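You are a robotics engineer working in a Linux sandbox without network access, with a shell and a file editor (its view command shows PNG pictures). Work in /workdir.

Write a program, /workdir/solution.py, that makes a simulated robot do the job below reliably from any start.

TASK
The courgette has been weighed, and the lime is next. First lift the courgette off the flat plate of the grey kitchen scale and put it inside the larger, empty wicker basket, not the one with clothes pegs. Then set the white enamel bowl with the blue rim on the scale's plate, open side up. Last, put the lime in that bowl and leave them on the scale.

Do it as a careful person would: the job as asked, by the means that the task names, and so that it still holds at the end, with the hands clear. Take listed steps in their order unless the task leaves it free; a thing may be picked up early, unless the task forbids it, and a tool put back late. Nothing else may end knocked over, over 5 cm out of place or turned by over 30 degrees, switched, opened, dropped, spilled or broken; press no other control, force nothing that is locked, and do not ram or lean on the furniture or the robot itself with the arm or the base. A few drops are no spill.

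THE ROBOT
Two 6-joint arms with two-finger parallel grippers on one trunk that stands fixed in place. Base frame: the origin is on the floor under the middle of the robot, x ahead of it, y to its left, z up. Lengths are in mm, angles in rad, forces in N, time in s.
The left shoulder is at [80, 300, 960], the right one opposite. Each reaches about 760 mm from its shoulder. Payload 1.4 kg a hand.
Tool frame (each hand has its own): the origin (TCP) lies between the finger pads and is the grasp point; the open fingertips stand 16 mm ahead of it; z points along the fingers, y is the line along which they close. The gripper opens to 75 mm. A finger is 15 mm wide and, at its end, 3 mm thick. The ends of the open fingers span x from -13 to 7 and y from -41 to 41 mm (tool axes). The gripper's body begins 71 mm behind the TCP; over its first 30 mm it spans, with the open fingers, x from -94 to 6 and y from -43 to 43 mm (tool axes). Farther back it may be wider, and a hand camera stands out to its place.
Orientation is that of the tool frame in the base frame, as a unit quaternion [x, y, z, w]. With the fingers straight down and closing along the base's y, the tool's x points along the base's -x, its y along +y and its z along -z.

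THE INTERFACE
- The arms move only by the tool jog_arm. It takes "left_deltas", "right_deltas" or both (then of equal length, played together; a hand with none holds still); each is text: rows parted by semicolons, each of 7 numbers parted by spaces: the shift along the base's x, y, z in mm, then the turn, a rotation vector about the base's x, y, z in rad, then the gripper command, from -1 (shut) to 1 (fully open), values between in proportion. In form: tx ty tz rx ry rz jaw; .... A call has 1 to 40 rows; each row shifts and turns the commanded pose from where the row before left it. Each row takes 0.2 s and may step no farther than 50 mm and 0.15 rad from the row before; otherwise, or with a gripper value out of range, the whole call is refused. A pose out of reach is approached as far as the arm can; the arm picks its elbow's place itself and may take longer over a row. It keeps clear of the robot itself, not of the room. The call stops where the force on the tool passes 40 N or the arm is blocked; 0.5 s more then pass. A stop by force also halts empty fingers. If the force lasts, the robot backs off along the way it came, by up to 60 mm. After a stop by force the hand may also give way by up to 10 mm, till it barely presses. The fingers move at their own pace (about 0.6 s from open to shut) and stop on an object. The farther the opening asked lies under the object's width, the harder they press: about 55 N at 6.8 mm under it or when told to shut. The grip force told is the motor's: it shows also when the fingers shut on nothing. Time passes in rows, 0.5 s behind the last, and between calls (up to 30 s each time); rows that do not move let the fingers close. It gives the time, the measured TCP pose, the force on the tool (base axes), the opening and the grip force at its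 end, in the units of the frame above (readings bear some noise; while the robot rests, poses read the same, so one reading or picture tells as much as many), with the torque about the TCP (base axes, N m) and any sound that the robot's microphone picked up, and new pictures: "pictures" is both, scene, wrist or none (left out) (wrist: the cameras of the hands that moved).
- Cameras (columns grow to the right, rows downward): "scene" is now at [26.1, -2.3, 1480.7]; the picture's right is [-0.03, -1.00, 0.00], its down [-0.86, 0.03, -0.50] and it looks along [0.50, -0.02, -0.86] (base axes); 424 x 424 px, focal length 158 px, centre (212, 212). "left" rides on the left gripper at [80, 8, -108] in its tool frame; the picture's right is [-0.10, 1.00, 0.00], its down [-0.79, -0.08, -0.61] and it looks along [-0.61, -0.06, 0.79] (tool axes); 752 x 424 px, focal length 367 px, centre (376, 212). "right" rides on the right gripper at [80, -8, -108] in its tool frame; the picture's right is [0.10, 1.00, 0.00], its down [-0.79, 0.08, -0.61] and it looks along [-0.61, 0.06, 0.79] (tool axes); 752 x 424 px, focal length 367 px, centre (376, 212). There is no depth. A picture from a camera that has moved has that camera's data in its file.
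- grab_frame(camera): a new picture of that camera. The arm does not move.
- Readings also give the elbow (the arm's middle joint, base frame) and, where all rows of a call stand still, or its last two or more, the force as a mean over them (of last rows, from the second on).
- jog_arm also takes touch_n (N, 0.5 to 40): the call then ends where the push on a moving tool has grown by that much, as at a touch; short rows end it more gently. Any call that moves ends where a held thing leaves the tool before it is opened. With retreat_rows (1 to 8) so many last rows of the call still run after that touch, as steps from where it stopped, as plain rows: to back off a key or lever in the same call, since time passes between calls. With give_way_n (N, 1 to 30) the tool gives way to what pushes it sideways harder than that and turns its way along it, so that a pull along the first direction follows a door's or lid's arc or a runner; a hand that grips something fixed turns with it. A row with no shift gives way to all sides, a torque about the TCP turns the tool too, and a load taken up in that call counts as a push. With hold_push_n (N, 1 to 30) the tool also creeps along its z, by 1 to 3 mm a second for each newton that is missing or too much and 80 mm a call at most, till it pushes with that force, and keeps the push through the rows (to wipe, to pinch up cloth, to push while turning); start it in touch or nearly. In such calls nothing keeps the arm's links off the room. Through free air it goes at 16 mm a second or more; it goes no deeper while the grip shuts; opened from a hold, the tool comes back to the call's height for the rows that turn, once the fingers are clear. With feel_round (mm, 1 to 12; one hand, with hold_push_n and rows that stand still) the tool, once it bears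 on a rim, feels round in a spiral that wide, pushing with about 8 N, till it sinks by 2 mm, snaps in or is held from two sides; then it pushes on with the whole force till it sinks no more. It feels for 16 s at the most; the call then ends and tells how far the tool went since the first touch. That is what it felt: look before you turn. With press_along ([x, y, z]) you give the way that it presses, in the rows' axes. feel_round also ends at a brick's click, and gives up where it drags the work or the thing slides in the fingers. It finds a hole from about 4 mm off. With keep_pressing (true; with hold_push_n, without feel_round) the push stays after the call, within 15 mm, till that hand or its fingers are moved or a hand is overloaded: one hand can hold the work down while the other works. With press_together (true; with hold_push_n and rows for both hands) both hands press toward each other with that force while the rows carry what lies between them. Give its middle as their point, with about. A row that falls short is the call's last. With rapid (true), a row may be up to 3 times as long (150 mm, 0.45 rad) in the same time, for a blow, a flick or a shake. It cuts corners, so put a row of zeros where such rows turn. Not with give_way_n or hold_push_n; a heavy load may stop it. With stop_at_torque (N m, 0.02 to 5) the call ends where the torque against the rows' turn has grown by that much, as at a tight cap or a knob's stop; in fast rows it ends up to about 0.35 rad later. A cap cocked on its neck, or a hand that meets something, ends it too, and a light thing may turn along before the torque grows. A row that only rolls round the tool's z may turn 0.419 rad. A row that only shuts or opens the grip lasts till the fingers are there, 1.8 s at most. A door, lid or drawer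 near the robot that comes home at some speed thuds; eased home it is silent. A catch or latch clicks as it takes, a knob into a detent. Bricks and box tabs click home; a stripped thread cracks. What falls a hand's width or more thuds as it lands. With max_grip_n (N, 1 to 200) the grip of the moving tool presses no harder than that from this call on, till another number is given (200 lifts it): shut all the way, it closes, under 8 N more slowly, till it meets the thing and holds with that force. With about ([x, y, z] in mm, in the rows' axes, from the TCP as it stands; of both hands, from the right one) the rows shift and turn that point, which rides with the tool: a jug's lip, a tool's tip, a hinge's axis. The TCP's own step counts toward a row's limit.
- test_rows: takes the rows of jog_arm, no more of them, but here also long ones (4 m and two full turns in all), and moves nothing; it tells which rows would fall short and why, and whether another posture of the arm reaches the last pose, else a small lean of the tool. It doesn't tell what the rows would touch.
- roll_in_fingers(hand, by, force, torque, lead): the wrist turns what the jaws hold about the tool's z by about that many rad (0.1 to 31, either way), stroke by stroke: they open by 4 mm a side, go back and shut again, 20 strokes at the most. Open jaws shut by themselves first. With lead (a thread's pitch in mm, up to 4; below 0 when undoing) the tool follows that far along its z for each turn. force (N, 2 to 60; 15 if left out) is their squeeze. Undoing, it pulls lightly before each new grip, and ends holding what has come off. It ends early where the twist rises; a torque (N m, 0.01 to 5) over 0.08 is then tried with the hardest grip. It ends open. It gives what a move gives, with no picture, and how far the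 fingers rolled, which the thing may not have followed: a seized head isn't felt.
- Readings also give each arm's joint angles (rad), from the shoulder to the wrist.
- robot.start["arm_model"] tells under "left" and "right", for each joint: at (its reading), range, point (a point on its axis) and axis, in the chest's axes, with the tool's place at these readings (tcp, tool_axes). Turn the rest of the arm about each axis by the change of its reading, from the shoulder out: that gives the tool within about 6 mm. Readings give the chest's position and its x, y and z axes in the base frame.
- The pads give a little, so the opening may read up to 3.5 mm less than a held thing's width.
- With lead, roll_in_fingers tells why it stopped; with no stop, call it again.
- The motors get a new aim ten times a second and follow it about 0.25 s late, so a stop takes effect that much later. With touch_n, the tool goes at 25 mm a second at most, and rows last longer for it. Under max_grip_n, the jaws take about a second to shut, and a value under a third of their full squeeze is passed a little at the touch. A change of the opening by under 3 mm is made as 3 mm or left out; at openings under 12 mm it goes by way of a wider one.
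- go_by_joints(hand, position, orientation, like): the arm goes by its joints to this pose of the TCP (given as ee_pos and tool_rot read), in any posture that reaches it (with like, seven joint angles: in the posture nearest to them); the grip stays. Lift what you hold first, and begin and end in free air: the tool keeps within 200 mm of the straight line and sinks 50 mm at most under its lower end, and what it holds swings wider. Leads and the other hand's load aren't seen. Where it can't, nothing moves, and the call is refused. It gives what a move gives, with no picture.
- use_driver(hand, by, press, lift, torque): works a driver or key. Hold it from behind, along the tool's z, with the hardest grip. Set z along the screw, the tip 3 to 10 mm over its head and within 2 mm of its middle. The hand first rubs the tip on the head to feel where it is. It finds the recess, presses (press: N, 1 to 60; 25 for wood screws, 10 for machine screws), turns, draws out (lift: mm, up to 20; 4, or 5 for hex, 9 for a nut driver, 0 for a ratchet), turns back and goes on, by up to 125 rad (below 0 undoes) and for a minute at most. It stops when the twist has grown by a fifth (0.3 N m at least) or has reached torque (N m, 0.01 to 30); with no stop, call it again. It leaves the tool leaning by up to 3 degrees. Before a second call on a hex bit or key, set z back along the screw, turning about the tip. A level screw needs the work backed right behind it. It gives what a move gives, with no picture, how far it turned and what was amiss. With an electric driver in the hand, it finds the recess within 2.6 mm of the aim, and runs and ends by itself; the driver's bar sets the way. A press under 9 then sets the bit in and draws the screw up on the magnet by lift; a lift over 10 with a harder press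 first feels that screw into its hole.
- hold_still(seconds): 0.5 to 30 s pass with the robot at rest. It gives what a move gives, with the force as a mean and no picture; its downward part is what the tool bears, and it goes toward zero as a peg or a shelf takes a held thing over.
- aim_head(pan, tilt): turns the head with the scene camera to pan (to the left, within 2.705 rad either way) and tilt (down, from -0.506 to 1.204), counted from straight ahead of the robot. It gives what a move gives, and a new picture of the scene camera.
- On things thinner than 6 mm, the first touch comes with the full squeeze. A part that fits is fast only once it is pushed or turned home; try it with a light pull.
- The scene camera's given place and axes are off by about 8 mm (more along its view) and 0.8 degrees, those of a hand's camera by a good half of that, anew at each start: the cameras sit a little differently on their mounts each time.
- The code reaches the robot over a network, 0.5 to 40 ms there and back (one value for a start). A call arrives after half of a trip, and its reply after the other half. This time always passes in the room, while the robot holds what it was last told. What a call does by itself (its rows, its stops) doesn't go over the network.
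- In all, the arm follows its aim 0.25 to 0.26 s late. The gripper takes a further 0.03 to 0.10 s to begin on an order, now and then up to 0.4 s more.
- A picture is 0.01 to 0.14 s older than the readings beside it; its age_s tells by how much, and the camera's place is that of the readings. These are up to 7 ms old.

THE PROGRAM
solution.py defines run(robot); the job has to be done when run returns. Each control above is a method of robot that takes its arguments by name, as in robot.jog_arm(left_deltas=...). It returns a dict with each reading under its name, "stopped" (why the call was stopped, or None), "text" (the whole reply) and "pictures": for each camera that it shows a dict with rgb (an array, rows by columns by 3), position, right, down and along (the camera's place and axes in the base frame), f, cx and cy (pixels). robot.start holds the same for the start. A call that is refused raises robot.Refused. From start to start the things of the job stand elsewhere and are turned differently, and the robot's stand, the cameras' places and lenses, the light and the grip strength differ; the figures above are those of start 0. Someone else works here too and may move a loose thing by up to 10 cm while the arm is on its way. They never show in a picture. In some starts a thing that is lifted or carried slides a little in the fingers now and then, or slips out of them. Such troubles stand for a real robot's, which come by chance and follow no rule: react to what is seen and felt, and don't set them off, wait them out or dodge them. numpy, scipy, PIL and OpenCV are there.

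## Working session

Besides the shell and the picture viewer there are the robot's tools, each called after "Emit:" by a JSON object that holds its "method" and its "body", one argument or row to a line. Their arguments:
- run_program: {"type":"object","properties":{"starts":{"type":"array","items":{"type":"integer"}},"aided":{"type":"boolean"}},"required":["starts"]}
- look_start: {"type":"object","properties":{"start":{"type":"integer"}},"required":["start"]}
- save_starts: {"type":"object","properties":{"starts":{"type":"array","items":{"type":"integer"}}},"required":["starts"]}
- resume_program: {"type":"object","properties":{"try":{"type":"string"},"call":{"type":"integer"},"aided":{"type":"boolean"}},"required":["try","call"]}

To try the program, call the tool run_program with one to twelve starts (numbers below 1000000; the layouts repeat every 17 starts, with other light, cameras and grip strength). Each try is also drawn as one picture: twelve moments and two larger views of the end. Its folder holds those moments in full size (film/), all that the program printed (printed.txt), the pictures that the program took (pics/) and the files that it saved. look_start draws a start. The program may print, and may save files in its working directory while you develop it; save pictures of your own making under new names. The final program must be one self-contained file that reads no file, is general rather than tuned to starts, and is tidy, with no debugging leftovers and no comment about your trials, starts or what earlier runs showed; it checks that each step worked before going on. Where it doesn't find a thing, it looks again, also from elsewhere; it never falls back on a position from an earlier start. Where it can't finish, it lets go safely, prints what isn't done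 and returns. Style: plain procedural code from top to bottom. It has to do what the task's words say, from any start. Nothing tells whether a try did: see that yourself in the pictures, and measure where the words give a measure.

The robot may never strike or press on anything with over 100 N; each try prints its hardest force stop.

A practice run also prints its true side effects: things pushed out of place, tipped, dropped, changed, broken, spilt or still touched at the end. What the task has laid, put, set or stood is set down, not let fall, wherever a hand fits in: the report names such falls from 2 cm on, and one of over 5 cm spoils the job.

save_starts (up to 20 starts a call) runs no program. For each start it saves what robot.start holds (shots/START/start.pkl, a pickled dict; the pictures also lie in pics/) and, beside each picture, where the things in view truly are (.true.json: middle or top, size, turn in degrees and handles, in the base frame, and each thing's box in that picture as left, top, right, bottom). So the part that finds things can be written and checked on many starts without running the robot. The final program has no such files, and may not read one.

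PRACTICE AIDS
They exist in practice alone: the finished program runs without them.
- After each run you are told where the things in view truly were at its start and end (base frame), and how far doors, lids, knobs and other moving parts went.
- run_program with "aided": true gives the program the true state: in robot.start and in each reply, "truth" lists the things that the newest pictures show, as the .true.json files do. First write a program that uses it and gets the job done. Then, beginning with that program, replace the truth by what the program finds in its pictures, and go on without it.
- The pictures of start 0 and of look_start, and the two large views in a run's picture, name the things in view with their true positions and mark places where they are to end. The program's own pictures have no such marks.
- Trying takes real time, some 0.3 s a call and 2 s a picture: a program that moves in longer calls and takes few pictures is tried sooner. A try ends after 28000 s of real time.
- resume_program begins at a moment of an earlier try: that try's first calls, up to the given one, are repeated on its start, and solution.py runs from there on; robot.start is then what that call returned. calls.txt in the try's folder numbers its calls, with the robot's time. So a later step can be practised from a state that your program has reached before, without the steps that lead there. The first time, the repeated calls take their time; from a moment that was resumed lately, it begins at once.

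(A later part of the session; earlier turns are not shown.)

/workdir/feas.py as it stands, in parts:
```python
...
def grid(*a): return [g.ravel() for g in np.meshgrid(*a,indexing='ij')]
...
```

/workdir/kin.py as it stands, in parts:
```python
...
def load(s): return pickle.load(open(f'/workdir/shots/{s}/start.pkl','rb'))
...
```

Emit:
{"method": "run_program", "body": {
  "starts": [12,15,9,3],
  "aided": true
}}

```text
start 12: the program ran to its end; ended at 34 s after 18 calls; force stops 0; side effects: none; picture: runs/007_start12/film.png
truly, at the start (base frame, mm): courgette middle [500.0, -21.0, 966.0], turned -90.0 degrees; mending basket middle [506.0, -352.0, 965.0], turned -19.0 degrees; enamel bowl middle [504.0, 432.0, 961.0], turned 26.0 degrees; kitchen scale pan top [508.0, -21.0, 943.0], turned -90.0 degrees; lime middle [414.0, 169.0, 948.0], turned 179.0 degrees; kitchen scale middle [490.0, -21.0, 934.0], turned -90.0 degrees; card laundry ticket middle [660.0, 310.0, 925.0], turned -90.0 degrees; laundry pod middle [684.0, -170.0, 933.0], turned -76.0 degrees; cells drawer middle [667.0, 295.0, 772.0], slid to 0.0 (shut 0.0, open 460.0); pegs drawer middle [667.0, -360.0, 772.0], slid to 0.2 (shut 0.0, open 460.0); leak alarm middle [483.0, 750.0, 938.0], turned -90.0 degrees; card laundry ticket middle [720.0, 310.0, 925.0], turned -95.0 degrees
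truly, at the end (base frame, mm): courgette middle [501.0, -18.0, 966.0], turned -90.0 degrees; mending basket middle [506.0, -352.0, 965.0], turned -19.0 degrees; enamel bowl middle [504.0, 432.0, 961.0], turned 26.0 degrees; kitchen scale pan top [508.0, -21.0, 943.0], turned -90.0 degrees; lime middle [414.0, 169.0, 948.0], turned 179.0 degrees; kitchen scale middle [490.0, -21.0, 934.0], turned -90.0 degrees; kitchen scale tare button middle [404.0, -76.0, 944.0], slid to -0.0 (shut 0.0, open 2.0); laundry pod middle [684.0, -170.0, 933.0], turned -76.0 degrees; moisture meter middle [743.0, -1.0, 938.0], turned -90.0 degrees; button back middle [739.0, 120.0, 931.0], turned -90.0 degrees; button back middle [739.0, 170.0, 931.0], turned -90.0 degrees; covered button shell middle [781.0, 120.0, 931.0], turned -90.0 degrees; rechargeable cell middle [461.0, 591.0, 932.0], turned -96.0 degrees; button parts tray middle [760.0, 170.0, 933.0], turned -90.0 degrees; covered button shell middle [781.0, 170.0, 931.0], turned -90.0 degrees; button back middle [739.0, 220.0, 931.0], turned -90.0 degrees
truly, parts that move: cells drawer slides from 0 (shut) to 460 (open) mm: 0 at the start, 0 to 0 on the way, 0 at the end; pegs drawer slides from 0 (shut) to 460 (open) mm: 0.2 at the start, 0.2 to 0.2 on the way, 0.2 at the end; kitchen scale tare button slides from 0 (shut) to 2 (open) mm: -0 at the start, -0 to -0 on the way, -0 at the end
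 -1.3, -3.7] open 74.9 0.1  
park left t 4.5 p [ 149.7  624.4 1083.1] dp [-0.6 -0.8 -6. ] dR [-0.9  0.7 -0.3] F [0.3, 1.5, 0.8] open 74.9 0.1  
up right t 5.8 p [ 272.7 -243.5 1006.3] dp [-1.5  0.5 -3.7] dR [-0.1  0.6  0. ] F [2.7, -1.1, -1.2] open 74.9 0.0  
park right t 8.9 p [ 151.7 -623.  1083.3] dp [ 1.4  2.2 -5.8] dR [ 1.3  0.3 -0.2] F [1.7, -2.2, 0.8] open 74.9 0.1  
over right t 15.3 p [ 430.4  -72.6 1077.1] dp [ 0.4 -1.6  1.1] dR [-0.1 -0.2 -0.3] F [-7.4, -3.8, -6.4] open 74.9 0.1  
hover right t 16.5 p [ 487.   -41.8 1018.2] dp [-3.  -0.8  2.2] dR [-0.3  0.1 -0.2] F [0.8, -0.1, 0.8] open 74.9 0.1  
grasp right t 17.8 p [501.4 -22.5 974.2] dp [ 1.4 -1.5  8.2] dR [ 0.3 -0.6 -0.2] F [0.2, -1.3, 1.2] open 74.9 0.1  
grasp right t 18.5 p [501.5 -21.7 968.3] dp [ 2.9 -2.2 10.5] dR [ 0.5 -0.9 -0.1] F [9.3, 3.7, 7.8] open 74.9 0.1  
    err [ 1.5 -0.7  2.3]
       courgette [500.0, -21.0, 966.0] -90.0 0 [943.0, 989.0]
shut 200 right t 20.0 p [499.6 -21.2 965.8] dp [ 1.  -1.7  8. ] dR [ 0.7 -0.5 -0.3] F [-0.5, -1.3, 2.2] open 34.6 42.5  
       courgette [499.0, -21.0, 966.0] -91.0 1 [943.0, 990.0]
shut 200 right t 21.2 p [499.6 -21.2 965.8] dp [ 1.  -1.7  8. ] dR [ 0.7 -0.5 -0.3] F [-1.1, -1.0, 1.3] open 34.6 42.5  
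lift right t 22.7 p [497.3 -24.4 993.6] dp [-2.7 -3.4 -7.4] dR [-0.7  1.7 -0.3] F [-10.2, -6.1, -6.7] open 34.6 42.4  
       courgette [496.0, -22.0, 994.0] -90.0 2 [968.0, 1020.0]
       courgette [496.0, -22.0, 994.0] -90.0 2 [968.0, 1020.0]
turn right t 28.9 p [497.  -26.  991.1] dp [-3.  -5.   0.1] dR [ 8.5  1.2 -0.5] F [-2.6, -1.4, -2.9] open 34.6 42.5  ['row 1 (row 1: joint 4 at its end (1 is at the shoulder); short by 2.0 mm and 0.07 rad)']
       courgette [497.0, -24.0, 991.0] -91.0 4 [960.0, 1022.0]
down right t 30.0 p [497.4 -21.4 976.2] dp [-2.6 -0.4 10.2] dR [ 4.  -0.2  0.1] F [-2.6, -2.2, -0.7] open 34.6 42.3  ['row 3 (row 3: joint 4 at its end (1 is at the shoulder); short by 8.0 mm and 0.052 rad)']
       courgette [497.0, -19.0, 975.0] -90.0 6 [941.0, 1010.0]
down right t 31.1 p [500.2 -19.9 967.7] dp [ 0.2  1.1 11.7] dR [ 1.8 -1.   0.3] F [-2.0, -3.4, 1.9] open 34.6 42.6  
       courgette [500.0, -18.0, 966.0] -90.0 3 [942.0, 991.0]
open right t 32.7 p [505.5 -19.8 969.7] dp [ 5.5  1.2 13.7] dR [ 1.5 -2.6  0.1] F [-1.2, -1.8, 1.8] open 74.5 0.1  
       courgette [501.0, -18.0, 966.0] -90.0 1 [943.0, 990.0]
up right t 34.2 p [ 492.8  -38.1 1022.9] dp [ 2.8  2.9 -3.1] dR [-0.5 -0.3 -0.3] F [-0.2, 0.4, -1.7] open 74.9 0.1

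start 15: the program ran to its end; ended at 34 s after 18 calls; force stops 0; side effects: none; picture: runs/007_start15/film.png
truly, at the start (base frame, mm): courgette middle [500.0, -22.0, 966.0], turned -90.0 degrees; mending basket middle [494.0, -342.0, 965.0], turned -155.0 degrees; enamel bowl middle [507.0, 420.0, 961.0], turned 60.0 degrees; kitchen scale pan top [508.0, -22.0, 943.0], turned -90.0 degrees; lime middle [465.0, 156.0, 948.0], turned 62.0 degrees; card laundry ticket middle [660.0, 410.0, 925.0], turned -90.0 degrees; kitchen scale middle [490.0, -22.0, 934.0], turned -90.0 degrees; kitchen scale tare button middle [404.0, -77.0, 944.0], slid to -0.0 (shut 0.0, open 2.0); card laundry ticket middle [720.0, 410.0, 925.0], turned -95.0 degrees
truly, at the end (base frame, mm): courgette middle [504.0, -20.0, 966.0], turned -89.0 degrees; mending basket middle [494.0, -342.0, 965.0], turned -155.0 degrees; enamel bowl middle [507.0, 420.0, 961.0], turned 60.0 degrees; kitchen scale pan top [507.0, -22.0, 943.0], turned -90.0 degrees; lime middle [465.0, 156.0, 948.0], turned 62.0 degrees; kitchen scale middle [489.0, -22.0, 934.0], turned -90.0 degrees; kitchen scale tare button middle [403.0, -77.0, 944.0], slid to -0.0 (shut 0.0, open 2.0); laundry pod middle [684.0, -70.0, 933.0], turned -76.0 degrees; moisture meter middle [743.0, -2.0, 938.0], turned -90.0 degrees; rechargeable cell middle [461.0, 691.0, 932.0], turned -96.0 degrees; pegs drawer middle [667.0, -260.0, 772.0], slid to 0.2 (shut 0.0, open 460.0); peg basket middle [740.0, -310.0, 950.0], turned -90.0 degrees; button back middle [739.0, 220.0, 931.0], turned -90.0 degrees; rechargeable cell middle [511.0, 691.0, 932.0], turned -89.0 degrees; covered button shell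 middle [781.0, 220.0, 931.0], turned -90.0 degrees; button back middle [739.0, 270.0, 931.0], turned -90.0 degrees
truly, parts that move: kitchen scale tare button slides from 0 (shut) to 2 (open) mm: -0 at the start, -0 to -0 on the way, -0 at the end; pegs drawer slides from 0 (shut) to 460 (open) mm: 0.2 at the start, 0.2 to 0.2 on the way, 0.2 at the end; peg leg co turns from 0 (shut) to 17 (open) degrees: -0 at the start, -0 to -0 on the way, -0 at the end
1 1034.3] dp [ 1.8  1.3 -0.4] dR [ 0.   0.2 -0.1] F [3.2, -2.6, 3.4] open 75.1 0.1  
park right t 7.3 p [ 150.4 -625.2 1088. ] dp [ 0.1 -0.  -1.1] dR [0.7 0.2 0.8] F [1.7, -2.5, 1.8] open 75.1 0.0  
over right t 13.6 p [ 429.9  -75.1 1077.3] dp [-0.1 -3.1  1.3] dR [-0.  -0.5 -0.4] F [-6.7, -4.1, -6.0] open 75.1 0.1  
hover right t 14.7 p [ 487.8  -43.5 1016.8] dp [-2.2 -1.5  0.8] dR [-0.3 -0.3 -0.3] F [-11.5, -5.0, -6.3] open 75.1 0.2  
grasp right t 16.0 p [499.7 -24.5 974.2] dp [-0.3 -2.5  8.2] dR [ 0.3 -0.8  0.1] F [0.7, -0.5, 4.3] open 75.1 0.0  
grasp right t 16.8 p [499.5 -24.4 974.1] dp [-0.8 -4.9 16.3] dR [ 0.4 -1.  -0.2] F [6.4, 1.2, 8.7] open 75.1 0.1  
    err [-0.5 -2.4  8.1]
       courgette [500.0, -22.0, 966.0] -90.0 0 [943.0, 989.0]
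shut 25 right t 19.3 p [498.5 -23.  972. ] dp [-1.8 -3.5 14.2] dR [ 0.7 -0.8 -0.4] F [-2.2, -2.6, 2.8] open 40.0 22.8  
       courgette [499.0, -22.0, 966.0] -90.0 0 [943.0, 989.0]
shut 25 right t 20.4 p [498.5 -23.  972. ] dp [-1.8 -3.5 14.2] dR [ 0.7 -0.8 -0.4] F [-1.5, -1.2, 4.1] open 40.0 23.0  
lift right t 21.9 p [503.3 -21.4 995.8] dp [ 3.3  0.6 -5.2] dR [ 0.2 -0.3 -0.3] F [-10.1, -5.0, -7.6] open 40.0 22.0  
       courgette [497.0, -24.0, 975.0] -90.0 2 [949.0, 1002.0]
       courgette [501.0, -21.0, 985.0] -90.0 0 [962.0, 1009.0]
turn right t 28.4 p [528.4  -6.1 993.7] dp [28.4 15.9  2.7] dR [11.5 -6.4  0.2] F [-7.4, -4.3, -8.7] open 40.0 22.4  ['row 2 (row 2: joint 4 at its end (1 is at the shoulder); short by 4.0 mm and 0.087 rad)']
       courgette [523.0, -9.0, 979.0] -90.0 7 [952.0, 1006.0]
down right t 29.5 p [519.8  -9.7 981.1] dp [19.8 12.3 15.1] dR [ 8.1 -4.8 -0. ] F [6.9, 3.4, -3.1] open 40.0 22.6  ['row 3 (row 3: joint 4 at its end (1 is at the shoulder); short by 7.0 mm and 0.052 rad)']
       courgette [516.0, -12.0, 968.0] -90.0 5 [941.0, 995.0]
down right t 30.9 p [504.  -19.1 971.9] dp [ 4.   2.9 15.9] dR [ 3.3 -2.5 -0.3] F [8.0, 4.8, 1.9] open 40.0 22.3  ['row 4 (row 4: joint 4 at its end (1 is at the shoulder); short by 6.0 mm and 0.052 rad)']
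       courgette [504.0, -19.0, 966.0] -89.0 2 [942.0, 990.0]
open right t 32.2 p [504.4 -20.4 977.6] dp [ 0.4 -1.3  5.7] dR [-0.1 -0.9  0.2] F [5.1, 2.1, 1.3] open 74.8 0.1  
       courgette [504.0, -20.0, 966.0] -89.0 0 [943.0, 989.0]
up right t 33.5 p [485.2 -40.6 997.6] dp [ -4.8   1.4 -28.4] dR [-5.9  0.6  0.4] F [-5.0, -0.3, -4.5] open 75.1 0.1  ['row 4 (row 4: joint 4 at its end (1 is at the shoulder); short by 13.0 mm and 0.035 rad)']

start 9: the program ran to its end; ended at 34 s after 18 calls; force stops 0; side effects: none; picture: runs/007_start9/film.png
truly, at the start (base frame, mm): courgette middle [550.0, -120.0, 966.0], turned -90.0 degrees; mending basket middle [534.0, -430.0, 965.0], turned -21.0 degrees; enamel bowl middle [512.0, 291.0, 961.0], turned 173.0 degrees; kitchen scale pan top [558.0, -120.0, 943.0], turned -90.0 degrees; lime middle [555.0, 88.0, 948.0], turned 136.0 degrees; kitchen scale middle [540.0, -120.0, 934.0], turned -90.0 degrees; rechargeable cell middle [561.0, 591.0, 932.0], turned -89.0 degrees; card laundry ticket middle [710.0, 310.0, 925.0], turned -90.0 degrees; cells drawer middle [717.0, 295.0, 772.0], slid to 0.0 (shut 0.0, open 460.0); pegs drawer middle [717.0, -360.0, 772.0], slid to 0.2 (shut 0.0, open 460.0); laundry pod middle [734.0, -170.0, 933.0], turned -76.0 degrees
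truly, at the end (base frame, mm): courgette middle [544.0, -126.0, 966.0], turned -89.0 degrees; mending basket middle [534.0, -430.0, 965.0], turned -21.0 degrees; enamel bowl middle [512.0, 291.0, 961.0], turned 173.0 degrees; lime middle [555.0, 88.0, 948.0], turned 136.0 degrees; kitchen scale middle [540.0, -120.0, 934.0], turned -90.0 degrees; kitchen scale tare button middle [454.0, -175.0, 944.0], slid to -0.0 (shut 0.0, open 2.0); moisture meter middle [793.0, -100.0, 938.0], turned -90.0 degrees; button back middle [789.0, 120.0, 931.0], turned -90.0 degrees; pegs drawer middle [717.0, -360.0, 772.0], slid to 0.2 (shut 0.0, open 460.0); peg basket middle [790.0, -410.0, 950.0], turned -90.0 degrees; covered button shell middle [831.0, 120.0, 931.0], turned -90.0 degrees; rechargeable cell middle [511.0, 591.0, 932.0], turned -96.0 degrees; button parts tray middle [810.0, 170.0, 933.0], turned -90.0 degrees; covered button shell middle [831.0, 170.0, 931.0], turned -90.0 degrees; leak alarm middle [533.0, 750.0, 938.0], turned -90.0 degrees; rechargeable cell middle [561.0, 591.0, 932.0], turned -89.0 degrees
truly, parts that move: cells drawer slides from 0 (shut) to 460 (open) mm: 0 at the start, 0 to 0 on the way, 0 at the end; pegs drawer slides from 0 (shut) to 460 (open) mm: 0.2 at the start, 0.2 to 0.2 on the way, 0.2 at the end; kitchen scale tare button slides from 0 (shut) to 2 (open) mm: -0 at the start, -0 to -0 on the way, -0 at the end
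9.579555492269435
over right t 14.6 p [ 483.8 -222.7 1081.1] dp [  3.8 -52.7   5.1] dR [ -0.1  -0.4 -12.2] F [-6.1, -0.7, -3.5] open 74.9 0.0  ['row 22 (row 22: joint 4 at its end (1 is at the shoulder); short by 21.0 mm and 0.087 rad)']
BAD [0.3 1.  0.2 1.6 0.4 1.3] -2.454250826255361
hover right t 15.8 p [ 545.8 -139.2 1016.1] dp [7.7 1.4 1.5] dR [ 0.5 -2.2 -0.5] F [-9.3, -2.7, -4.2] open 74.9 0.1  
grasp right t 17.1 p [ 548.4 -126.2  969. ] dp [-1.6 -6.2  3. ] dR [-0.2  0.4 -0.4] F [7.3, 1.0, 6.1] open 74.9 0.1  
grasp right t 17.8 p [ 549.9 -120.2  968.8] dp [-1.7 -6.4  5.8] dR [-0.3 -0.2 -0.1] F [-9.2, -3.6, -1.5] open 74.9 0.0  
    err [-0.1 -0.2  2.8]
       courgette [550.0, -120.0, 966.0] -90.0 0 [943.0, 989.0]
shut 15 right t 21.1 p [ 552.6 -115.5  966.9] dp [ 1.  -1.7  3.9] dR [ 0.2 -0.1  0. ] F [-4.0, -2.1, -0.5] open 41.9 9.4  
       courgette [551.0, -120.0, 966.0] -90.0 0 [943.0, 990.0]
shut 15 right t 22.2 p [ 552.6 -115.5  966.9] dp [ 1.  -1.7  3.9] dR [ 0.3 -0.1  0. ] F [-3.1, -1.3, -0.2] open 41.9 9.4  
lift right t 23.6 p [ 558.8 -115.8  980.3] dp [  8.8   4.2 -20.7] dR [ 0.4 -0.9  0. ] F [3.0, 0.6, -2.4] open 41.9 8.9  ['row 4 (row 4: joint 4 at its end (1 is at the shoulder); short by 10.0 mm and 0.0 rad)']
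       courgette [555.0, -119.0, 978.0] -90.0 1 [953.0, 1002.0]
       courgette [554.0, -119.0, 976.0] -90.0 0 [952.0, 999.0]
turn right t 29.8 p [ 557.5 -117.8  976.5] dp [  7.5   2.2 -14.5] dR [10.9 -0.5 -0.2] F [0.1, 0.2, -4.0] open 41.9 9.5  ['row 1 (row 1: joint 4 at its end (1 is at the shoulder); short by 6.0 mm and 0.087 rad)']
       courgette [554.0, -123.0, 973.0] -90.0 1 [948.0, 998.0]
down right t 30.7 p [ 556.4 -116.9  974.6] dp [6.4 3.1 8.6] dR [ 6.2 -2.   0.3] F [2.1, -0.5, -2.9] open 41.9 9.4  ['row 2 (row 2: joint 4 at its end (1 is at the shoulder); short by 5.0 mm and 0.105 rad)']
       courgette [554.0, -122.0, 972.0] -90.0 4 [941.0, 1004.0]
down right t 32.2 p [ 545.8 -121.6  967.6] dp [-4.2 -1.6 11.6] dR [ 0.6 -1.1  0.2] F [4.0, 2.8, 2.7] open 41.6 12.8  
       courgette [544.0, -126.0, 966.0] -89.0 1 [943.0, 990.0]
open right t 33.5 p [ 547.3 -121.6  968.6] dp [-2.7 -1.6 12.6] dR [ 0.5 -1.5  0.2] F [5.1, 2.4, 2.6] open 74.2 0.1  
       courgette [544.0, -126.0, 966.0] -89.0 0 [943.0, 989.0]
up right t 34.4 p [ 539.6 -123.7  969.3] dp [ -0.4  16.3 -56.7] dR [-10.1   0.6   0.4] F [1.4, 1.7, -1.4] open 74.6 0.1  ['row 2 (row 2: joint 4 at its end (1 is at the shoulder); short by 15.0 mm and 0.035 rad)']

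start 3: the program ran to its end; ended at 31 s after 18 calls; force stops 5, the hardest at 40 N; side effects: scale is still touched; picture: runs/007_start3/film.png
truly, at the start (base frame, mm): courgette middle [550.0, -95.0, 966.0], turned -90.0 degrees; mending basket middle [545.0, -411.0, 965.0], turned 160.0 degrees; enamel bowl middle [494.0, 330.0, 961.0], turned 106.0 degrees; kitchen scale pan top [558.0, -95.0, 943.0], turned -90.0 degrees; lime middle [608.0, 78.0, 948.0], turned 118.0 degrees; kitchen scale middle [540.0, -95.0, 934.0], turned -90.0 degrees; card laundry ticket middle [710.0, 310.0, 925.0], turned -90.0 degrees; cells drawer middle [717.0, 295.0, 772.0], slid to 0.0 (shut 0.0, open 460.0); pegs drawer middle [717.0, -360.0, 772.0], slid to 0.2 (shut 0.0, open 460.0); laundry pod middle [734.0, -170.0, 933.0], turned -76.0 degrees
truly, at the end (base frame, mm): courgette middle [568.0, -87.0, 966.0], turned -89.0 degrees; mending basket middle [545.0, -411.0, 965.0], turned 160.0 degrees; enamel bowl middle [494.0, 330.0, 961.0], turned 106.0 degrees; kitchen scale pan top [560.0, -93.0, 943.0], turned -90.0 degrees; lime middle [608.0, 78.0, 948.0], turned 118.0 degrees; kitchen scale middle [542.0, -93.0, 934.0], turned -90.0 degrees; moisture meter middle [793.0, -75.0, 938.0], turned -90.0 degrees; button back middle [789.0, 120.0, 931.0], turned -90.0 degrees; covered button shell middle [831.0, 120.0, 931.0], turned -90.0 degrees; button back middle [789.0, 170.0, 931.0], turned -90.0 degrees; button parts tray middle [810.0, 170.0, 933.0], turned -90.0 degrees; pegs drawer middle [717.0, -360.0, 772.0], slid to 0.2 (shut 0.0, open 460.0); covered button shell middle [831.0, 170.0, 931.0], turned -90.0 degrees; button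 back middle [789.0, 220.0, 931.0], turned -90.0 degrees; rechargeable cell middle [511.0, 591.0, 932.0], turned -96.0 degrees; peg basket middle [790.0, -410.0, 950.0], turned -90.0 degrees
truly, parts that move: cells drawer slides from 0 (shut) to 460 (open) mm: 0 at the start, 0 to 0 on the way, 0 at the end; pegs drawer slides from 0 (shut) to 460 (open) mm: 0.2 at the start, 0.2 to 0.2 on the way, 0.2 at the end; kitchen scale tare button slides from 0 (shut) to 2 (open) mm: -0 at the start, -0 to -0 on the way, -0 at the end; moisture meter switch turns from 0 (shut) to 36 (open) degrees: -0 at the start, -0 to -0 on the way, -0 at the end
517.3 -176.7 1068.9] dp [-16.9 -59.7  57. ] dR [ 1.2 -4.1 -9.5] F [-7.0, -1.2, -7.4] open 74.9 0.0  ['row 1 (row 1: joint 4 at its end (1 is at the shoulder); short by 9.0 mm and 0.017 rad)']
grasp right t 17.9 p [544.3 -99.3 977.4] dp [-5.7 -4.3 11.4] dR [-0.3  0.  -0.4] F [-15.3, -4.8, -4.5] open 74.9 0.0  
grasp right t 18.6 p [554.8 -94.2 976.1] dp [-0.9 -3.5 21.5] dR [ 0.5 -1.5 -1.1] F [-15.1, -5.3, -1.4] open 74.9 0.1  
    err [ 4.8  0.8 10.1]
       courgette [551.0, -93.0, 966.0] -90.0 0 [943.0, 989.0]
shut 8 right t 22.4 p [557.9 -88.8 974.2] dp [ 2.2  1.9 19.6] dR [ 0.9 -2.4  0.5] F [6.8, 2.4, 7.7] open 41.6 9.0  
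       courgette [554.0, -92.0, 966.0] -90.0 1 [943.0, 989.0]
shut 8 right t 23.6 p [557.5 -88.8 974.6] dp [ 1.8  1.9 20. ] dR [ 0.9 -2.5  0.3] F [3.3, 1.0, 6.2] open 41.6 9.4  
lift right t 24.7 p [ 580.5  -80.1 1004.2] dp [30.5 14.9  3.2] dR [ 3.9 -9.6 -0.1] F [-19.3, -7.1, -6.2] open 41.6 8.2  ['row 3 (row 3: joint 4 at its end (1 is at the shoulder); short by 10.0 mm and 0.0 rad)']
       courgette [566.0, -87.0, 967.0] -90.0 4 [942.0, 993.0]
       courgette [569.0, -85.0, 968.0] -90.0 4 [942.0, 993.0]
turn right t 26.8 p [573.6 -84.4 975.8] dp [ 23.6  10.6 -15.2] dR [13.4 -5.6  0.1] F [7.6, 3.6, 3.7] open 41.6 8.6 stopped in row 2 (right hand): the force on the tool passed  ["row 2 (row 2: the arm can't take that pose from this posture; short by 6.0 mm and 0.07 rad)"]
       courgette [567.0, -87.0, 967.0] -90.0 4 [942.0, 993.0]
down right t 27.8 p [573.4 -84.2 977. ] dp [23.4 10.8 11. ] dR [11.5 -6.7 -0. ] F [-0.8, 0.3, -0.6] open 41.6 8.3 stopped in row 3 (right hand): the force on the tool passed  
       courgette [567.0, -87.0, 967.0] -89.0 4 [942.0, 992.0]
down right t 28.8 p [573.3 -84.7 974.6] dp [23.3 10.3 18.6] dR [10.2 -6.7 -0.2] F [-4.0, -1.9, -0.6] open 41.6 8.4 stopped in row 2 (right hand): the force on the tool passed  ["row 2 (row 2: the arm can't take that pose from this posture; short by 5.0 mm and 0.052 rad)"]
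       courgette [567.0, -87.0, 967.0] -89.0 4 [942.0, 992.0]
open right t 30.1 p [586.6 -82.3 987.5] dp [13.3  2.4 12.9] dR [ 0.9 -4.  -0.2] F [0.7, 0.0, 1.1] open 74.4 0.1  
       courgette [568.0, -87.0, 966.0] -89.0 0 [943.0, 989.0]
up right t 31.1 p [586.6 -83.9 982.3] dp [ 46.6  31.1 -43.7] dR [-0.4 -9.8 -0.4] F [6.9, 2.4, 1.8] open 74.6 0.1 stopped in row 3 (right hand): the force on the tool passed  ["row 2 (row 2: the arm can't take that pose from this posture; short by 7.0 mm and 0.017 rad)"]
```

```bash
mkdir -p /workdir/src; cd /workdir/src; cat > a_head.py <<'E'
"""Courgette from the scale into the big basket, bowl onto the scale, lime into the bowl.

Lengths are in mm. A pose is a pair (position, rotation matrix) in the base frame; most
geometry functions also take whole arrays of poses, so that many candidates are judged at once.
"""
import cv2
import numpy as np
from scipy.ndimage import map_coordinates, maximum_filter1d
from scipy.optimize import least_squares
from scipy.spatial.transform import Rotation

X, Y, Z = np.eye(3)
rad = np.radians

# The room and the things. A thing's origin is its middle and its x axis its length.
WORKTOP = 925.0
HALF_HEIGHT = {"scale": 9.0, "basket": 40.0, "bowl": 35.5, "lime": 23.0, "courgette": 23.0}
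FLOOR = {"scale": 18.0, "basket": 6.0, "bowl": 5.0}     # height of what it carries, over its foot
PLATE = np.array([18.0, 0.0, 9.0])                      # middle of the plate, from the scale's
BOWL_RIM, BOWL_FOOT, BOWL_LEAN = 81.0, 57.0, rad(20)

# The arms: joints are swing, shoulder, elbow, wrist pitch, wrist yaw and roll.
SIDE = {"left": 1, "right": -1}
UPPER_ARM, FOREARM, WRIST, ELBOW_CRANK = 264.0, 252.2, 74.0, 0.2402
TOOL = np.array([44.0, 0.0, 166.2])
FINGERS_DOWN = np.diag([-1.0, 1.0, -1.0])
JOINT_LOW = np.array([-2.5, -1.5, ELBOW_CRANK + 0.25, -1.52, -1.52, -2.04])
JOINT_HIGH = np.array([2.5, 2.0, 3.0, 1.52, 1.52, 2.04])
RAISE = np.array([0.0, -1.0, 0.0, 0.0, 0.0, 0.0])       # the shoulder alone lifts the hand
WIDEST = 75.0

# The hand as balls in the tool frame: (x, z, radius) for a finger, (x, y, z, radius) for the rest.
FINGER = [(4, 14.5, 1.5), (-5, 14.5, 1.5), (4, 0, 3), (-13, 0, 3), (3, -15, 4), (-28, -15, 4),
          (1, -30, 6), (-24, -30, 6), (-48, -30, 6), (-1, -45, 8), (-40, -45, 8), (-72, -45, 8),
          (-3, -58, 10), (-45, -58, 10), (-90, -58, 10)]
PALM = [(x, y, -80, 12) for x in (-6, -44, -84) for y in (-32, 0, 32)]
MOTOR = [(-44, 0, z, 31) for z in (-110, -140, -170)]
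CAMERA = [(84, 0, -113, 21)] + [(x, 0, -114, 8) for x in (58, 42, 26, 10)]
TIPS = 8                                                # so many balls come first as the fingertips

E
cat > b_geom.py <<'E'

# ---------------------------------------------------------------- geometry

def turn(axis, angle):
    """Rotation matrices about a unit axis."""
    angle = np.asarray(angle, float)[..., None, None]
    cross = np.cross(axis, -np.eye(3))
    return np.eye(3) + np.sin(angle) * cross + (1 - np.cos(angle)) * cross @ cross


def apply(R, vector):
    return np.einsum("...ij,...j->...i", R, vector)


def placed(pose, points):
    """Points given in the frame of a pose, in the outer frame."""
    return pose[0][..., None, :] + points @ np.swapaxes(pose[1], -1, -2)


def compose(outer, inner):
    return outer[0] + apply(outer[1], inner[0]), outer[1] @ inner[1]


def inverse(pose):
    back = np.swapaxes(pose[1], -1, -2)
    return -apply(back, pose[0]), back


def heading(R):
    return np.arctan2(R[1, 0], R[0, 0])


def combinations(*values):
    return [grid.ravel() for grid in np.meshgrid(*values, indexing="ij")]


def arm_base(hand):
    return np.array([60.0, 300.0 * SIDE[hand], 960.0])


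def arm_points(hand, q):
    """Shoulder, elbow, wrist pitch joint and wrist yaw joint at joint angles q."""
    upper = np.pi / 2 - q[..., 1]
    fore = upper + ELBOW_CRANK - q[..., 2]
    last = np.pi / 2 - q[..., 1:4].sum(-1)
    slopes = np.stack([0 * upper, upper, fore, last], -1)[..., None]
    outward = turn(Z, q[..., 0])[..., None, :, 0]
    links = np.array([[20.0], [UPPER_ARM], [FOREARM], [WRIST]])
    return arm_base(hand) + np.cumsum(links * (np.cos(slopes) * outward + np.sin(slopes) * Z), -2)


def tool_at(hand, q):
    R = (turn(Z, q[..., 0]) @ turn(Y, q[..., 1:4].sum(-1) - np.pi) @ turn(X, q[..., 4])
         @ turn(Z, q[..., 5]) @ FINGERS_DOWN)
    return arm_points(hand, q)[..., 3, :] + R @ TOOL, R


def joints_for(hand, pose):
    """Joint angles for tool poses, and by how many mm those stay inside the arm's limits."""
    p, R = pose
    wrist = p - R @ TOOL - arm_base(hand)
    swing = np.arctan2(wrist[..., 1], wrist[..., 0])
    R = turn(Z, -swing) @ R
    yaw = np.arcsin(np.clip(R[..., 1, 2], -1, 1))
    pitch = np.arctan2(-R[..., 0, 2], -R[..., 2, 2])
    R = turn(Y, -pitch) @ R
    roll = np.arctan2(-R[..., 0, 1], -R[..., 0, 0])
    out = np.hypot(wrist[..., 0], wrist[..., 1]) - 20 + WRIST * np.sin(pitch)
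    up = wrist[..., 2] + WRIST * np.cos(pitch)
    span = np.hypot(out, up)
    bend = np.arccos(np.clip((span**2 - UPPER_ARM**2 - FOREARM**2) / (2 * UPPER_ARM * FOREARM), -1, 1))
    shoulder = np.arctan2(out, up) - np.arctan2(FOREARM * np.sin(bend), UPPER_ARM + FOREARM * np.cos(bend))
    elbow = bend + ELBOW_CRANK
    q = np.stack([swing, shoulder, elbow, pitch + np.pi - shoulder - elbow, yaw, roll], -1)
    wrist_room = 300 * (JOINT_HIGH[3:] - abs(q[..., 3:])).min(-1)
    return q, np.minimum(UPPER_ARM + FOREARM - span, wrist_room)


def hand_balls(opening):
    fingers = [(x, side * (opening / 2 + r), z, r) for x, z, r in FINGER for side in (-1, 1)]
    return np.array(fingers + PALM + MOTOR + CAMERA, float)


def thing_balls(name):
    """A thing that gets carried, as balls in its own frame."""
    if name == "lime":
        return np.array([(-6, 0, 0, 23), (6, 0, 0, 23)], float)
    if name == "courgette":
        return np.array([(x, 0, 0, 22) for x in range(-82, 60, 20)] + [(78, 0, 0, 15), (98, 0, 0, 7)], float)
    return np.array([(r * np.cos(a), r * np.sin(a), z, 3) for a in rad(np.arange(0, 360, 20))
                     for r, z in ((BOWL_FOOT, -32.5), (BOWL_RIM, 32.5))])


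def outside_rectangle(points, half_x, half_y, corner):
    """Signed distance in plan from a rectangle with round corners."""
    u, v = abs(points[..., 0]) - half_x + corner, abs(points[..., 1]) - half_y + corner
    return np.hypot(np.maximum(u, 0), np.maximum(v, 0)) + np.minimum(np.maximum(u, v), 0) - corner


def distance_to(name, pose, points):
    """How far points lie from a thing; of a basket or bowl, from its wall."""
    local = (points - pose[0]) @ pose[1]
    x, y, z = np.moveaxis(local, -1, 0)
    if name == "scale":
        side, top = outside_rectangle(local, 110, 85, 15), z - 9
        return np.hypot(np.maximum(side, 0), np.maximum(top, 0)) + np.minimum(np.maximum(side, top), 0)
    if name == "basket":
        level = np.clip(z, -40, 33)
        side = outside_rectangle(local, 108 + 0.12 * level, 79 + 0.1 * level, 28)
        return np.hypot(side, np.maximum(z - 33, 0)) - 7
    if name == "bowl":
        out, up, flare = np.hypot(x, y) - BOWL_FOOT, z + 33, BOWL_RIM - BOWL_FOOT
        along = np.clip((out * flare + up * 66) / (flare**2 + 66**2), 0, 1)
        return np.hypot(out - along * flare, up - along * 66) - 3
    behind, ahead = (-6, 6) if name == "lime" else (-82, 82)
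    return np.sqrt((x - np.clip(x, behind, ahead))**2 + y**2 + z**2) - 23


def gaps(pose, balls, things, ground=WORKTOP):
    """For each ball at each pose, the room left to the things and to the ground."""
    points = placed(pose, balls[:, :3])
    room = points[..., 2] - ground
    for name, where in things.items():
        room = np.minimum(room, distance_to(name, where, points))
    return room - balls[:, 3]


def without(things, *names):
    return {name: pose for name, pose in things.items() if name not in names}


def lies_over(points, name, pose):
    """Whether points lie, in plan, over the scale or within the basket or bowl."""
    local = (points - pose[0]) @ pose[1]
    if name == "bowl":
        return np.hypot(local[..., 0], local[..., 1]) < BOWL_RIM - 15
    return outside_rectangle(local, *{"scale": (110, 85), "basket": (100, 70)}[name], 20) < 0


def resting_height(name, points, things):
    """Height of a thing's middle if it rests at these places on whatever is there."""
    height = np.full(points.shape[:-1], WORKTOP)
    for carrier in {"courgette": ("scale", "basket"), "bowl": ("scale",), "lime": FLOOR}.get(name, ()):
        if carrier in things:
            floor = things[carrier][0][2] - HALF_HEIGHT[carrier] + FLOOR[carrier]
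            height = np.where(lies_over(points, carrier, things[carrier]), floor, height)
    return height + HALF_HEIGHT[name]

E
cat > d_plan.py <<'E'

# ---------------------------------------------------------------- planning

def shortfall(value, least, enough):
    """A cost that is 0 from `enough` on, 20 at `least` and infinite below it."""
    return np.where(value < least, np.inf, 20 * (np.maximum(enough - value, 0) / (enough - least))**2)


def backed_off(pose, distance):
    return pose[0] - np.asarray(distance)[..., None] * pose[1][..., 2], pose[1]


def subset(pose, index):
    return pose[0][index], pose[1][index]


def reachable(hand, pose, cost):
    """The candidates that the arm can take, with the cost of coming near its limits added."""
    cost = cost + shortfall(joints_for(hand, pose)[1], 7, 22)
    index = np.flatnonzero(np.isfinite(cost))
    return subset(pose, index), cost[index], index


def grasp_candidates(hand, name, things):
    """Tool poses round a thing, their costs, and the thing's pose once the fingers have shut."""
    middle, axes = things[name]
    if name == "courgette":
        lean, slant, roll, skew, along = combinations(
            rad(np.arange(-42, 43, 3)), rad(np.arange(-55, 56, 5)), rad([90, -90]),
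            rad([-14, -7, 0, 7, 14]), [-30, -18, -6, 6, 18])
        shut = turn(Z, skew) @ axes
        R = shut @ turn(X, lean) @ turn(Y, slant) @ turn(Z, roll + np.pi / 2) @ FINGERS_DOWN
        p = middle + along[:, None] * axes[:, 0]
        cost = (lean / rad(10))**2 + (slant / rad(25))**2 + (skew / rad(6))**2 + ((along + 6) / 10)**2
        return (p, R), cost, (p - along[:, None] * shut[..., 0], shut)
    if name == "bowl":
        around, slant, roll, lean = combinations(
            rad(np.arange(0, 360, 10)), rad(np.arange(-55, 56, 5)), rad([90, -90]), BOWL_LEAN + rad([0, 5, 10]))
        R = turn(Z, around) @ turn(Y, lean) @ turn(X, slant) @ turn(Z, roll) @ FINGERS_DOWN
        p = middle + turn(Z, around) @ [BOWL_RIM - 4.5, 0, HALF_HEIGHT[name] - 15]
        cost = (slant / rad(18))**2 + ((lean - BOWL_LEAN) / rad(3.5))**2
        R_wall = turn(Z, around) @ turn(Y, BOWL_LEAN) @ turn(X, slant) @ turn(Z, roll) @ FINGERS_DOWN
        return (p, R), cost, compose((p, R), compose(inverse((p, R_wall)), things[name]))
    R, tilt = pointing_at(hand, middle, np.arange(-110, 111, 10))
    p = np.tile(middle, (len(R), 1)) + 2 * R[..., 0]
    cost = (R[:, 2, 1] / 0.15)**2 + (tilt / rad(25))**2 + 8 * (R[..., 1] @ axes[:, 0])**2
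    return (p, R), cost, (p - 2 * R[..., 0], np.broadcast_to(axes, R.shape))


def pointing_at(hand, target, rolls):
    """Tool orientations that lean from the shoulder's side toward a target, and their tilts."""
    toward = target - arm_base(hand)
    bearing, tilt, roll = combinations(
        np.arctan2(toward[1], toward[0]) + rad(np.arange(-60, 61, 10)), rad(np.arange(0, 66, 3)), rad(rolls))
    return turn(Z, bearing) @ turn(Y, -tilt) @ turn(Z, roll) @ FINGERS_DOWN, tilt


def grasps(hand, name, things):
    """All good grasps of a thing: tool poses, costs and the thing's poses in the tool frame."""
    pose, cost, shut = grasp_candidates(hand, name, things)
    ground = things[name][0][2] - HALF_HEIGHT[name]
    if name != "bowl":
        # The lower fingertip may come down to the ground, and has to get past the thing's middle.
        tips = gaps(pose, hand_balls(58)[:4], {}, ground).min(-1)
        rise = np.maximum(-tips, 0) / -pose[1][:, 2, 2]
        pose = backed_off(pose, rise)
        cost = cost + shortfall(16 - rise, 3, 14)
    pose, cost, index = reachable(hand, pose, cost)
    balls = hand_balls(OPENING[name])
    for distance in (0, 25, 50, LOOK_FROM):
        on_way = backed_off(pose, distance)
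        around = gaps(on_way, balls, without(things, name))
        penalty = (shortfall(joints_for(hand, on_way)[1], 2, 8)
                   + shortfall(around[:, TIPS:].min(-1), 3, 18)
                   + shortfall(gaps(on_way, balls[:TIPS], without(things, name, "scale"), 0).min(-1), 2, 14)
                   + shortfall(gaps(on_way, balls, {name: things[name]}, 0).min(-1), 4, 12))
        cost = cost + penalty / 2
    good = np.argsort(cost)[:np.isfinite(cost).sum()]
    pose = subset(pose, good)
    return pose, cost[good], compose(inverse(pose), subset(shut, index[good]))


def place_candidates(hand, name, in_hand, things, spot):
    """Tool poses that set a held thing down, and their costs: at its goal, or at a given spot."""
    if name == "courgette":
        # It is longer than the basket's floor, so it goes in across the corners. It may go
        # in with one end low, and then swivels flat between the pads.
        middle, axes = things["basket"]
        across = np.add.outer([-37, -30, -23, 23, 30, 37], [0, 180]).ravel()
        floor = WORKTOP + FLOOR["basket"]
        if spot is not None:
            (middle, axes), across, floor = spot, [0], spot[0][2] - HALF_HEIGHT[name]
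        yaw, spin, dip, high, along = combinations(
            rad(across), rad(np.arange(-180, 180, 6)), rad(np.arange(-24, 25, 6)), [0, 8, 15], [0])
        flat = turn(Z, heading(axes) + yaw)
        R = flat @ turn(Y, dip) @ turn(X, spin) @ in_hand[1].T
        tcp = inverse(in_hand)[0]
        p = (middle * [1, 1, 0] + (floor + HALF_HEIGHT[name] + high)[:, None] * Z
             + apply(flat @ turn(X, spin), tcp))
        cost = ((dip / rad(9))**2 + (high / 5)**2 + (R[:, 2, 1] / 0.25)**2
                + (abs(np.sin(yaw)) - 0.5)**2 * 300 * (spot is None))
        return (p, R), np.where(R[:, 2, 2] < -0.3, cost, np.inf)
    if name == "bowl":
        middle = placed(things["scale"], PLATE[None])[0] + HALF_HEIGHT[name] * Z if spot is None else spot[0]
        yaw, tip, tip_way, near = combinations(
            rad(np.arange(0, 360, 6)), rad([0, 4, 8]), rad(np.arange(0, 360, 45)), [0, 8, 16])
        toward = (arm_base(hand) - middle) * [1, 1, 0]
        centre = middle + np.outer(near, toward / np.linalg.norm(toward)) + np.outer(BOWL_FOOT * np.sin(tip), Z)
        bowl = centre, turn(Z, tip_way) @ turn(X, tip) @ turn(Z, yaw - tip_way)
        return compose(bowl, inverse(in_hand)), (tip / rad(2.5))**2 + (near / 6)**2
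    middle = spot[0] if spot is not None else things["bowl"][0] + (FLOOR["bowl"] + HALF_HEIGHT[name] - HALF_HEIGHT["bowl"]) * Z
    R, tilt = pointing_at(hand, middle, [-60, -40, -20, 0, 20, 40, 60])
    index, near, high = combinations(np.arange(len(R)), [-20, -10, 0, 10, 20], [0, 7, 14])
    toward = (arm_base(hand) - middle) * [1, 1, 0]
    p = middle + np.outer(near, toward / np.linalg.norm(toward)) + np.outer(high, Z) - R[index] @ in_hand[0]
    return (p, R[index]), (R[index, 2, 1] / 0.25)**2 + (tilt[index] / rad(30))**2 + (near / 14)**2 + (high / 5)**2


def best_place(hand, name, in_hand, things, spot=None):
    """The cheapest tool pose for setting a held thing down, as (cost, pose)."""
    pose, cost, _ = reachable(hand, *place_candidates(hand, name, in_hand, things, spot))
    cheap = np.argsort(cost)[:2500]
    pose, cost = subset(pose, cheap), cost[cheap]
    balls, others = hand_balls(RELEASE[name]), without(things, name)
    for above in (0, 25):
        lifted = pose[0] + above * Z, pose[1]
        cost = cost + (shortfall(gaps(lifted, balls[TIPS:], others).min(-1), 0, 16)
                       + shortfall(gaps(lifted, balls[:TIPS], others).min(-1), -2, 6)) / (1 + above / 25)
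    if not np.isfinite(cost).any():
        return np.inf, None
    return cost.min(), subset(pose, cost.argmin())


def best_plan(hand, name, things, spot=None):
    """The grasp that is cheapest together with the setting down: (cost, tool pose, thing in hand)."""
    pose, cost, in_hand = grasps(hand, name, things)
    best, tried = (np.inf, None, None), set()
    for i in range(len(cost)):
        held = subset(in_hand, i)
        kind = {"lime": 0,
                "bowl": tuple(np.round(held[1][:, 2] * 20)),
                "courgette": tuple(np.round([*held[1][:, 0] * 20, held[0] @ held[1][:, 0] / 12]))}[name]
        if cost[i] >= best[0] or len(tried) == 25:
            break
        if kind not in tried:
            tried.add(kind)
            total = cost[i] + best_place(hand, name, held, things, spot)[0]
            if total < best[0]:
                best = total, subset(pose, i), held
    return best

E
cat >> a_head.py <<'E'
# Handling.
OPENING = {"courgette": 75.0, "bowl": 55.0, "lime": 75.0}
RELEASE = {"courgette": 62.0, "bowl": 30.0, "lime": 68.0}
LOOK_FROM = 75.0                                        # how far from a grasp the hand first looks

E
cd ..; cat > plan_test.py <<'E'
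import json,time,sys
exec(''.join(open(f'src/{n}.py').read() for n in('a_head','b_geom','d_plan')))
np.set_printoptions(precision=0,suppress=True,linewidth=170)
NAMES={'courgette':'courgette','mending basket':'basket','enamel bowl':'bowl','lime':'lime','kitchen scale':'scale'}
def from_truth(tr):
    return {NAMES[x['name']]:(np.array(x['centre']),turn(Z,rad(x['yaw']+90*(x['name']=='kitchen scale')))) for x in tr if x['name'] in NAMES}
def truth(s): return from_truth(json.load(open(f'shots/{s}/pics/000_scene.true.json'))['things'])
def desc(R): return 'tilt %2.0f lean %3.0f slant %3.0f'%(np.degrees(np.arccos(-R[2,2])),np.degrees(np.arcsin(R[2,1])),np.degrees(np.arctan2(-R[2,0],-R[2,2])))
if __name__=='__main__':
  for name in sys.argv[1:]:
    for s in range(17):
        T=truth(s)
        if name!='courgette': T['courgette']=(T['basket'][0]-11*Z,T['basket'][1])
        if name=='lime': T['bowl']=(T['scale'][0]+PLATE+35.5*Z,np.eye(3))
        out=''
        for h in {'courgette':['right'],'bowl':['left'],'lime':['left','right']}[name]:
            t=time.time(); c,g,ih=best_plan(h,name,T)
            out+=' %s %5.1f '%(h,c)
            if g is not None:
                c2,p=best_place(h,name,ih,T)
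                out+='| %4.1f %s %s | %4.1f %s z%4.0f %.1fs'%(c-c2,desc(g[1]),ih[0] if name=='courgette' else '',c2,desc(p[1]),p[0][2],time.time()-t)
        print(name[:4],s,out)
E
python3 plan_test.py courgette bowl lime
```

```text
cour 0  right  14.2 |  4.0 tilt 41 lean -12 slant  40 [ 5.  0. -4.] | 10.2 tilt 24 lean  11 slant  22 z 962 1.2s
cour 1  right  17.3 |  9.1 tilt 38 lean -24 slant  30 [5. 0. 2.] |  8.2 tilt 25 lean  18 slant  17 z 958 1.2s
cour 2  right  47.5 | 33.9 tilt 59 lean -27 slant  55 [-10.   0.  20.] | 13.6 tilt 45 lean  15 slant  43 z 965 0.4s
cour 3  right   8.0 |  3.9 tilt 27 lean -18 slant  20 [6. 0. 0.] |  4.1 tilt 21 lean   6 slant  20 z 964 1.1s
cour 4  right  16.8 | 12.0 tilt 42 lean -24 slant  35 [5. 0. 2.] |  4.7 tilt 20 lean -11 slant  17 z 958 1.1s
cour 5  right  17.0 |  9.8 tilt 44 lean -21 slant  40 [ 5.  0. -1.] |  7.2 tilt 22 lean  -3 slant  22 z 964 1.0s
cour 6  right  21.4 |  8.7 tilt 24 lean  24 slant  -5 [ 6. -0.  5.] | 12.7 tilt 27 lean  23 slant  15 z 966 1.1s
cour 7  right   7.2 |  3.2 tilt 25 lean -15 slant  20 [ 6.  0. -1.] |  4.1 tilt 20 lean -15 slant  14 z 963 1.3s
cour 8  right  17.7 | 10.6 tilt 44 lean -21 slant  40 [-5. -0.  7.] |  7.1 tilt 16 lean  -3 slant  16 z 956 1.2s
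cour 9  right   6.8 |  3.2 tilt 29 lean -15 slant  25 [ 5. -0. -2.] |  3.5 tilt 19 lean  -3 slant  19 z 955 1.3s
cour 10  right  36.6 | 22.7 tilt 33 lean  33 slant  -5 [ 6.  0. 10.] | 13.9 tilt 28 lean  19 slant  20 z 962 1.1s
cour 11  right  16.5 | 14.4 tilt 39 lean -27 slant  30 [5. 0. 4.] |  2.2 tilt 20 lean  -9 slant  18 z 960 1.1s
cour 12  right   3.7 |  2.9 tilt 25 lean -15 slant  20 [ 6. -0. -1.] |  0.9 tilt 17 lean   9 slant  14 z 955 1.0s
cour 13  right  27.6 | 19.1 tilt 46 lean -24 slant  40 [-14.   0.  16.] |  8.5 tilt 23 lean   6 slant  22 z 966 1.2s
cour 14  right  13.1 | 10.4 tilt 34 lean -24 slant  25 [-5.  0.  8.] |  2.7 tilt 20 lean  -6 slant  19 z 959 1.0s
cour 15  right   3.7 |  2.9 tilt 25 lean -15 slant  20 [ 6. -0. -1.] |  0.9 tilt 17 lean  -9 slant  14 z 955 1.1s
cour 16  right  32.4 | 16.5 tilt 47 lean -27 slant  40 [5. 0. 3.] | 16.0 tilt 29 lean  20 slant  21 z 959 1.1s
bowl 0  left   0.4 |  0.4 tilt 22 lean -20 slant -10  |  0.0 tilt 22 lean -20 slant -10 z 999 0.1s
bowl 1  left   8.6 |  6.2 tilt 48 lean -20 slant  45  |  2.4 tilt 48 lean -20 slant  45 z 999 0.2s
bowl 2  left   6.2 |  6.2 tilt 48 lean -20 slant  45  |  0.0 tilt 48 lean -20 slant  45 z 999 0.2s
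bowl 3  left   3.0 |  0.4 tilt 22 lean -20 slant -10  |  2.6 tilt 26 lean -24 slant -12 z 998 0.2s
bowl 4  left   3.2 |  0.4 tilt 22 lean -20 slant -10  |  2.8 tilt 26 lean -23 slant -13 z 999 0.2s
bowl 5  left   0.3 |  0.1 tilt 21 lean  20 slant  -5  |  0.2 tilt 21 lean  20 slant  -5 z 999 0.1s
bowl 6  left  11.6 |  6.2 tilt 48 lean  20 slant  45  |  5.4 tilt 52 lean  23 slant  48 z 999 0.2s
bowl 7  left   6.2 |  6.2 tilt 48 lean  20 slant  45  |  0.0 tilt 48 lean  20 slant  45 z 999 0.2s
bowl 8  left   0.0 |  0.0 tilt 20 lean -20 slant  -0  |  0.0 tilt 20 lean -20 slant  -0 z 999 0.1s
bowl 9  left   5.4 |  0.4 tilt 22 lean  20 slant -10  |  5.0 tilt 26 lean  24 slant -11 z 998 0.2s
bowl 10  left   1.9 |  0.4 tilt 22 lean -20 slant -10  |  1.5 tilt 22 lean -20 slant -10 z 999 0.1s
bowl 11  left   0.1 |  0.0 tilt 20 lean -20 slant  -0  |  0.1 tilt 20 lean -20 slant  -0 z 999 0.1s
bowl 12  left   0.0 |  0.0 tilt 20 lean -20 slant  -0  |  0.0 tilt 20 lean -20 slant  -0 z 999 0.1s
bowl 13  left   0.4 |  0.4 tilt 22 lean -20 slant -10  |  0.0 tilt 22 lean -20 slant -10 z 999 0.1s
bowl 14  left   8.8 |  6.2 tilt 48 lean  20 slant  45  |  2.6 tilt 52 lean  23 slant  48 z 999 0.2s
bowl 15  left   0.0 |  0.0 tilt 20 lean -20 slant  -0  |  0.0 tilt 20 lean -20 slant  -0 z 999 0.1s
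bowl 16  left   0.4 |  0.4 tilt 22 lean  20 slant -10  |  0.0 tilt 22 lean  20 slant -10 z 999 0.1s
lime 0  left   8.4 |  1.4 tilt 21 lean  -7 slant  20  |  7.0 tilt 51 lean   0 slant  51 z 976 0.2s right   4.8 |  3.0 tilt 42 lean   0 slant  42  |  1.9 tilt 36 lean   0 slant  36 z 970 0.1s
lime 1  left  30.6 |  1.0 tilt 21 lean  -4 slant  21  | 29.6 tilt 60 lean   0 slant  60 z 983 0.2s right   6.9 |  2.5 tilt 39 lean   0 slant  39  |  4.4 tilt 45 lean   0 slant  45 z 970 0.2s
lime 2  left  19.9 |  2.2 tilt 12 lean  11 slant  -4  | 17.6 tilt 57 lean   0 slant  57 z 983 0.2s right   inf 
lime 3  left  12.3 |  3.5 tilt 45 lean   0 slant  45  |  8.9 tilt 54 lean   0 slant  54 z 976 0.1s right  35.5 | 34.3 tilt 57 lean  25 slant  53  |  1.2 tilt 33 lean   0 slant  33 z 975 0.1s
lime 4  left  15.7 |  3.0 tilt 39 lean  -6 slant  39  | 12.7 tilt 54 lean   0 slant  54 z 976 0.1s right   inf 
lime 5  left   7.4 |  0.9 tilt 21 lean   0 slant  21  |  6.5 tilt 48 lean   0 slant  48 z 977 0.2s right  36.9 | 31.1 tilt 57 lean  25 slant  53  |  5.8 tilt 48 lean   0 slant  48 z 974 0.1s
lime 6  left   inf  right   5.5 |  2.3 tilt 36 lean   0 slant  36  |  3.2 tilt 39 lean   0 slant  39 z 970 0.2s
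lime 7  left  18.9 |  0.5 tilt 18 lean   0 slant  18  | 18.3 tilt 60 lean   0 slant  60 z 983 0.3s right  10.5 |  9.5 tilt 48 lean  15 slant  46  |  1.0 tilt 30 lean   0 slant  30 z 970 0.1s
lime 8  left   1.6 |  0.4 tilt 15 lean   0 slant  15  |  1.2 tilt 33 lean   0 slant  33 z 970 0.3s right   inf 
lime 9  left  18.8 |  1.4 tilt 30 lean   0 slant  30  | 17.4 tilt 57 lean   0 slant  57 z 976 0.2s right  12.6 | 11.6 tilt 48 lean  15 slant  46  |  1.0 tilt 30 lean   0 slant  30 z 970 0.1s
lime 10  left  10.4 |  3.0 tilt 27 lean   9 slant  26  |  7.4 tilt 51 lean   0 slant  51 z 976 0.2s right  48.8 | 40.8 tilt 57 lean  25 slant  53  |  8.0 tilt 51 lean   0 slant  51 z 981 0.1s
lime 11  left   6.6 |  1.2 tilt 24 lean  -4 slant  24  |  5.4 tilt 48 lean   0 slant  48 z 977 0.2s right  44.1 | 39.5 tilt 57 lean  25 slant  53  |  4.6 tilt 45 lean   0 slant  45 z 974 0.1s
lime 12  left   1.4 |  0.1 tilt  9 lean   0 slant   9  |  1.3 tilt 33 lean   0 slant  33 z 970 0.3s right   5.1 |  4.1 tilt 42 lean   7 slant  42  |  1.0 tilt 30 lean   0 slant  30 z 970 0.2s
lime 13  left   8.7 |  1.8 tilt 33 lean   0 slant  33  |  7.0 tilt 51 lean   0 slant  51 z 976 0.2s right   inf 
lime 14  left  39.0 |  5.6 tilt 45 lean  -7 slant  45  | 33.4 tilt 60 lean   0 slant  60 z 983 0.1s right   inf 
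lime 15  left   2.3 |  1.0 tilt  9 lean  -8 slant   5  |  1.4 tilt 33 lean   0 slant  33 z 970 0.3s right   5.5 |  4.5 tilt 45 lean   0 slant  45  |  1.0 tilt 30 lean   0 slant  30 z 970 0.1s
lime 16  left   7.9 |  0.9 tilt 24 lean   0 slant  24  |  7.0 tilt 51 lean   0 slant  51 z 976 0.2s right   inf 
```

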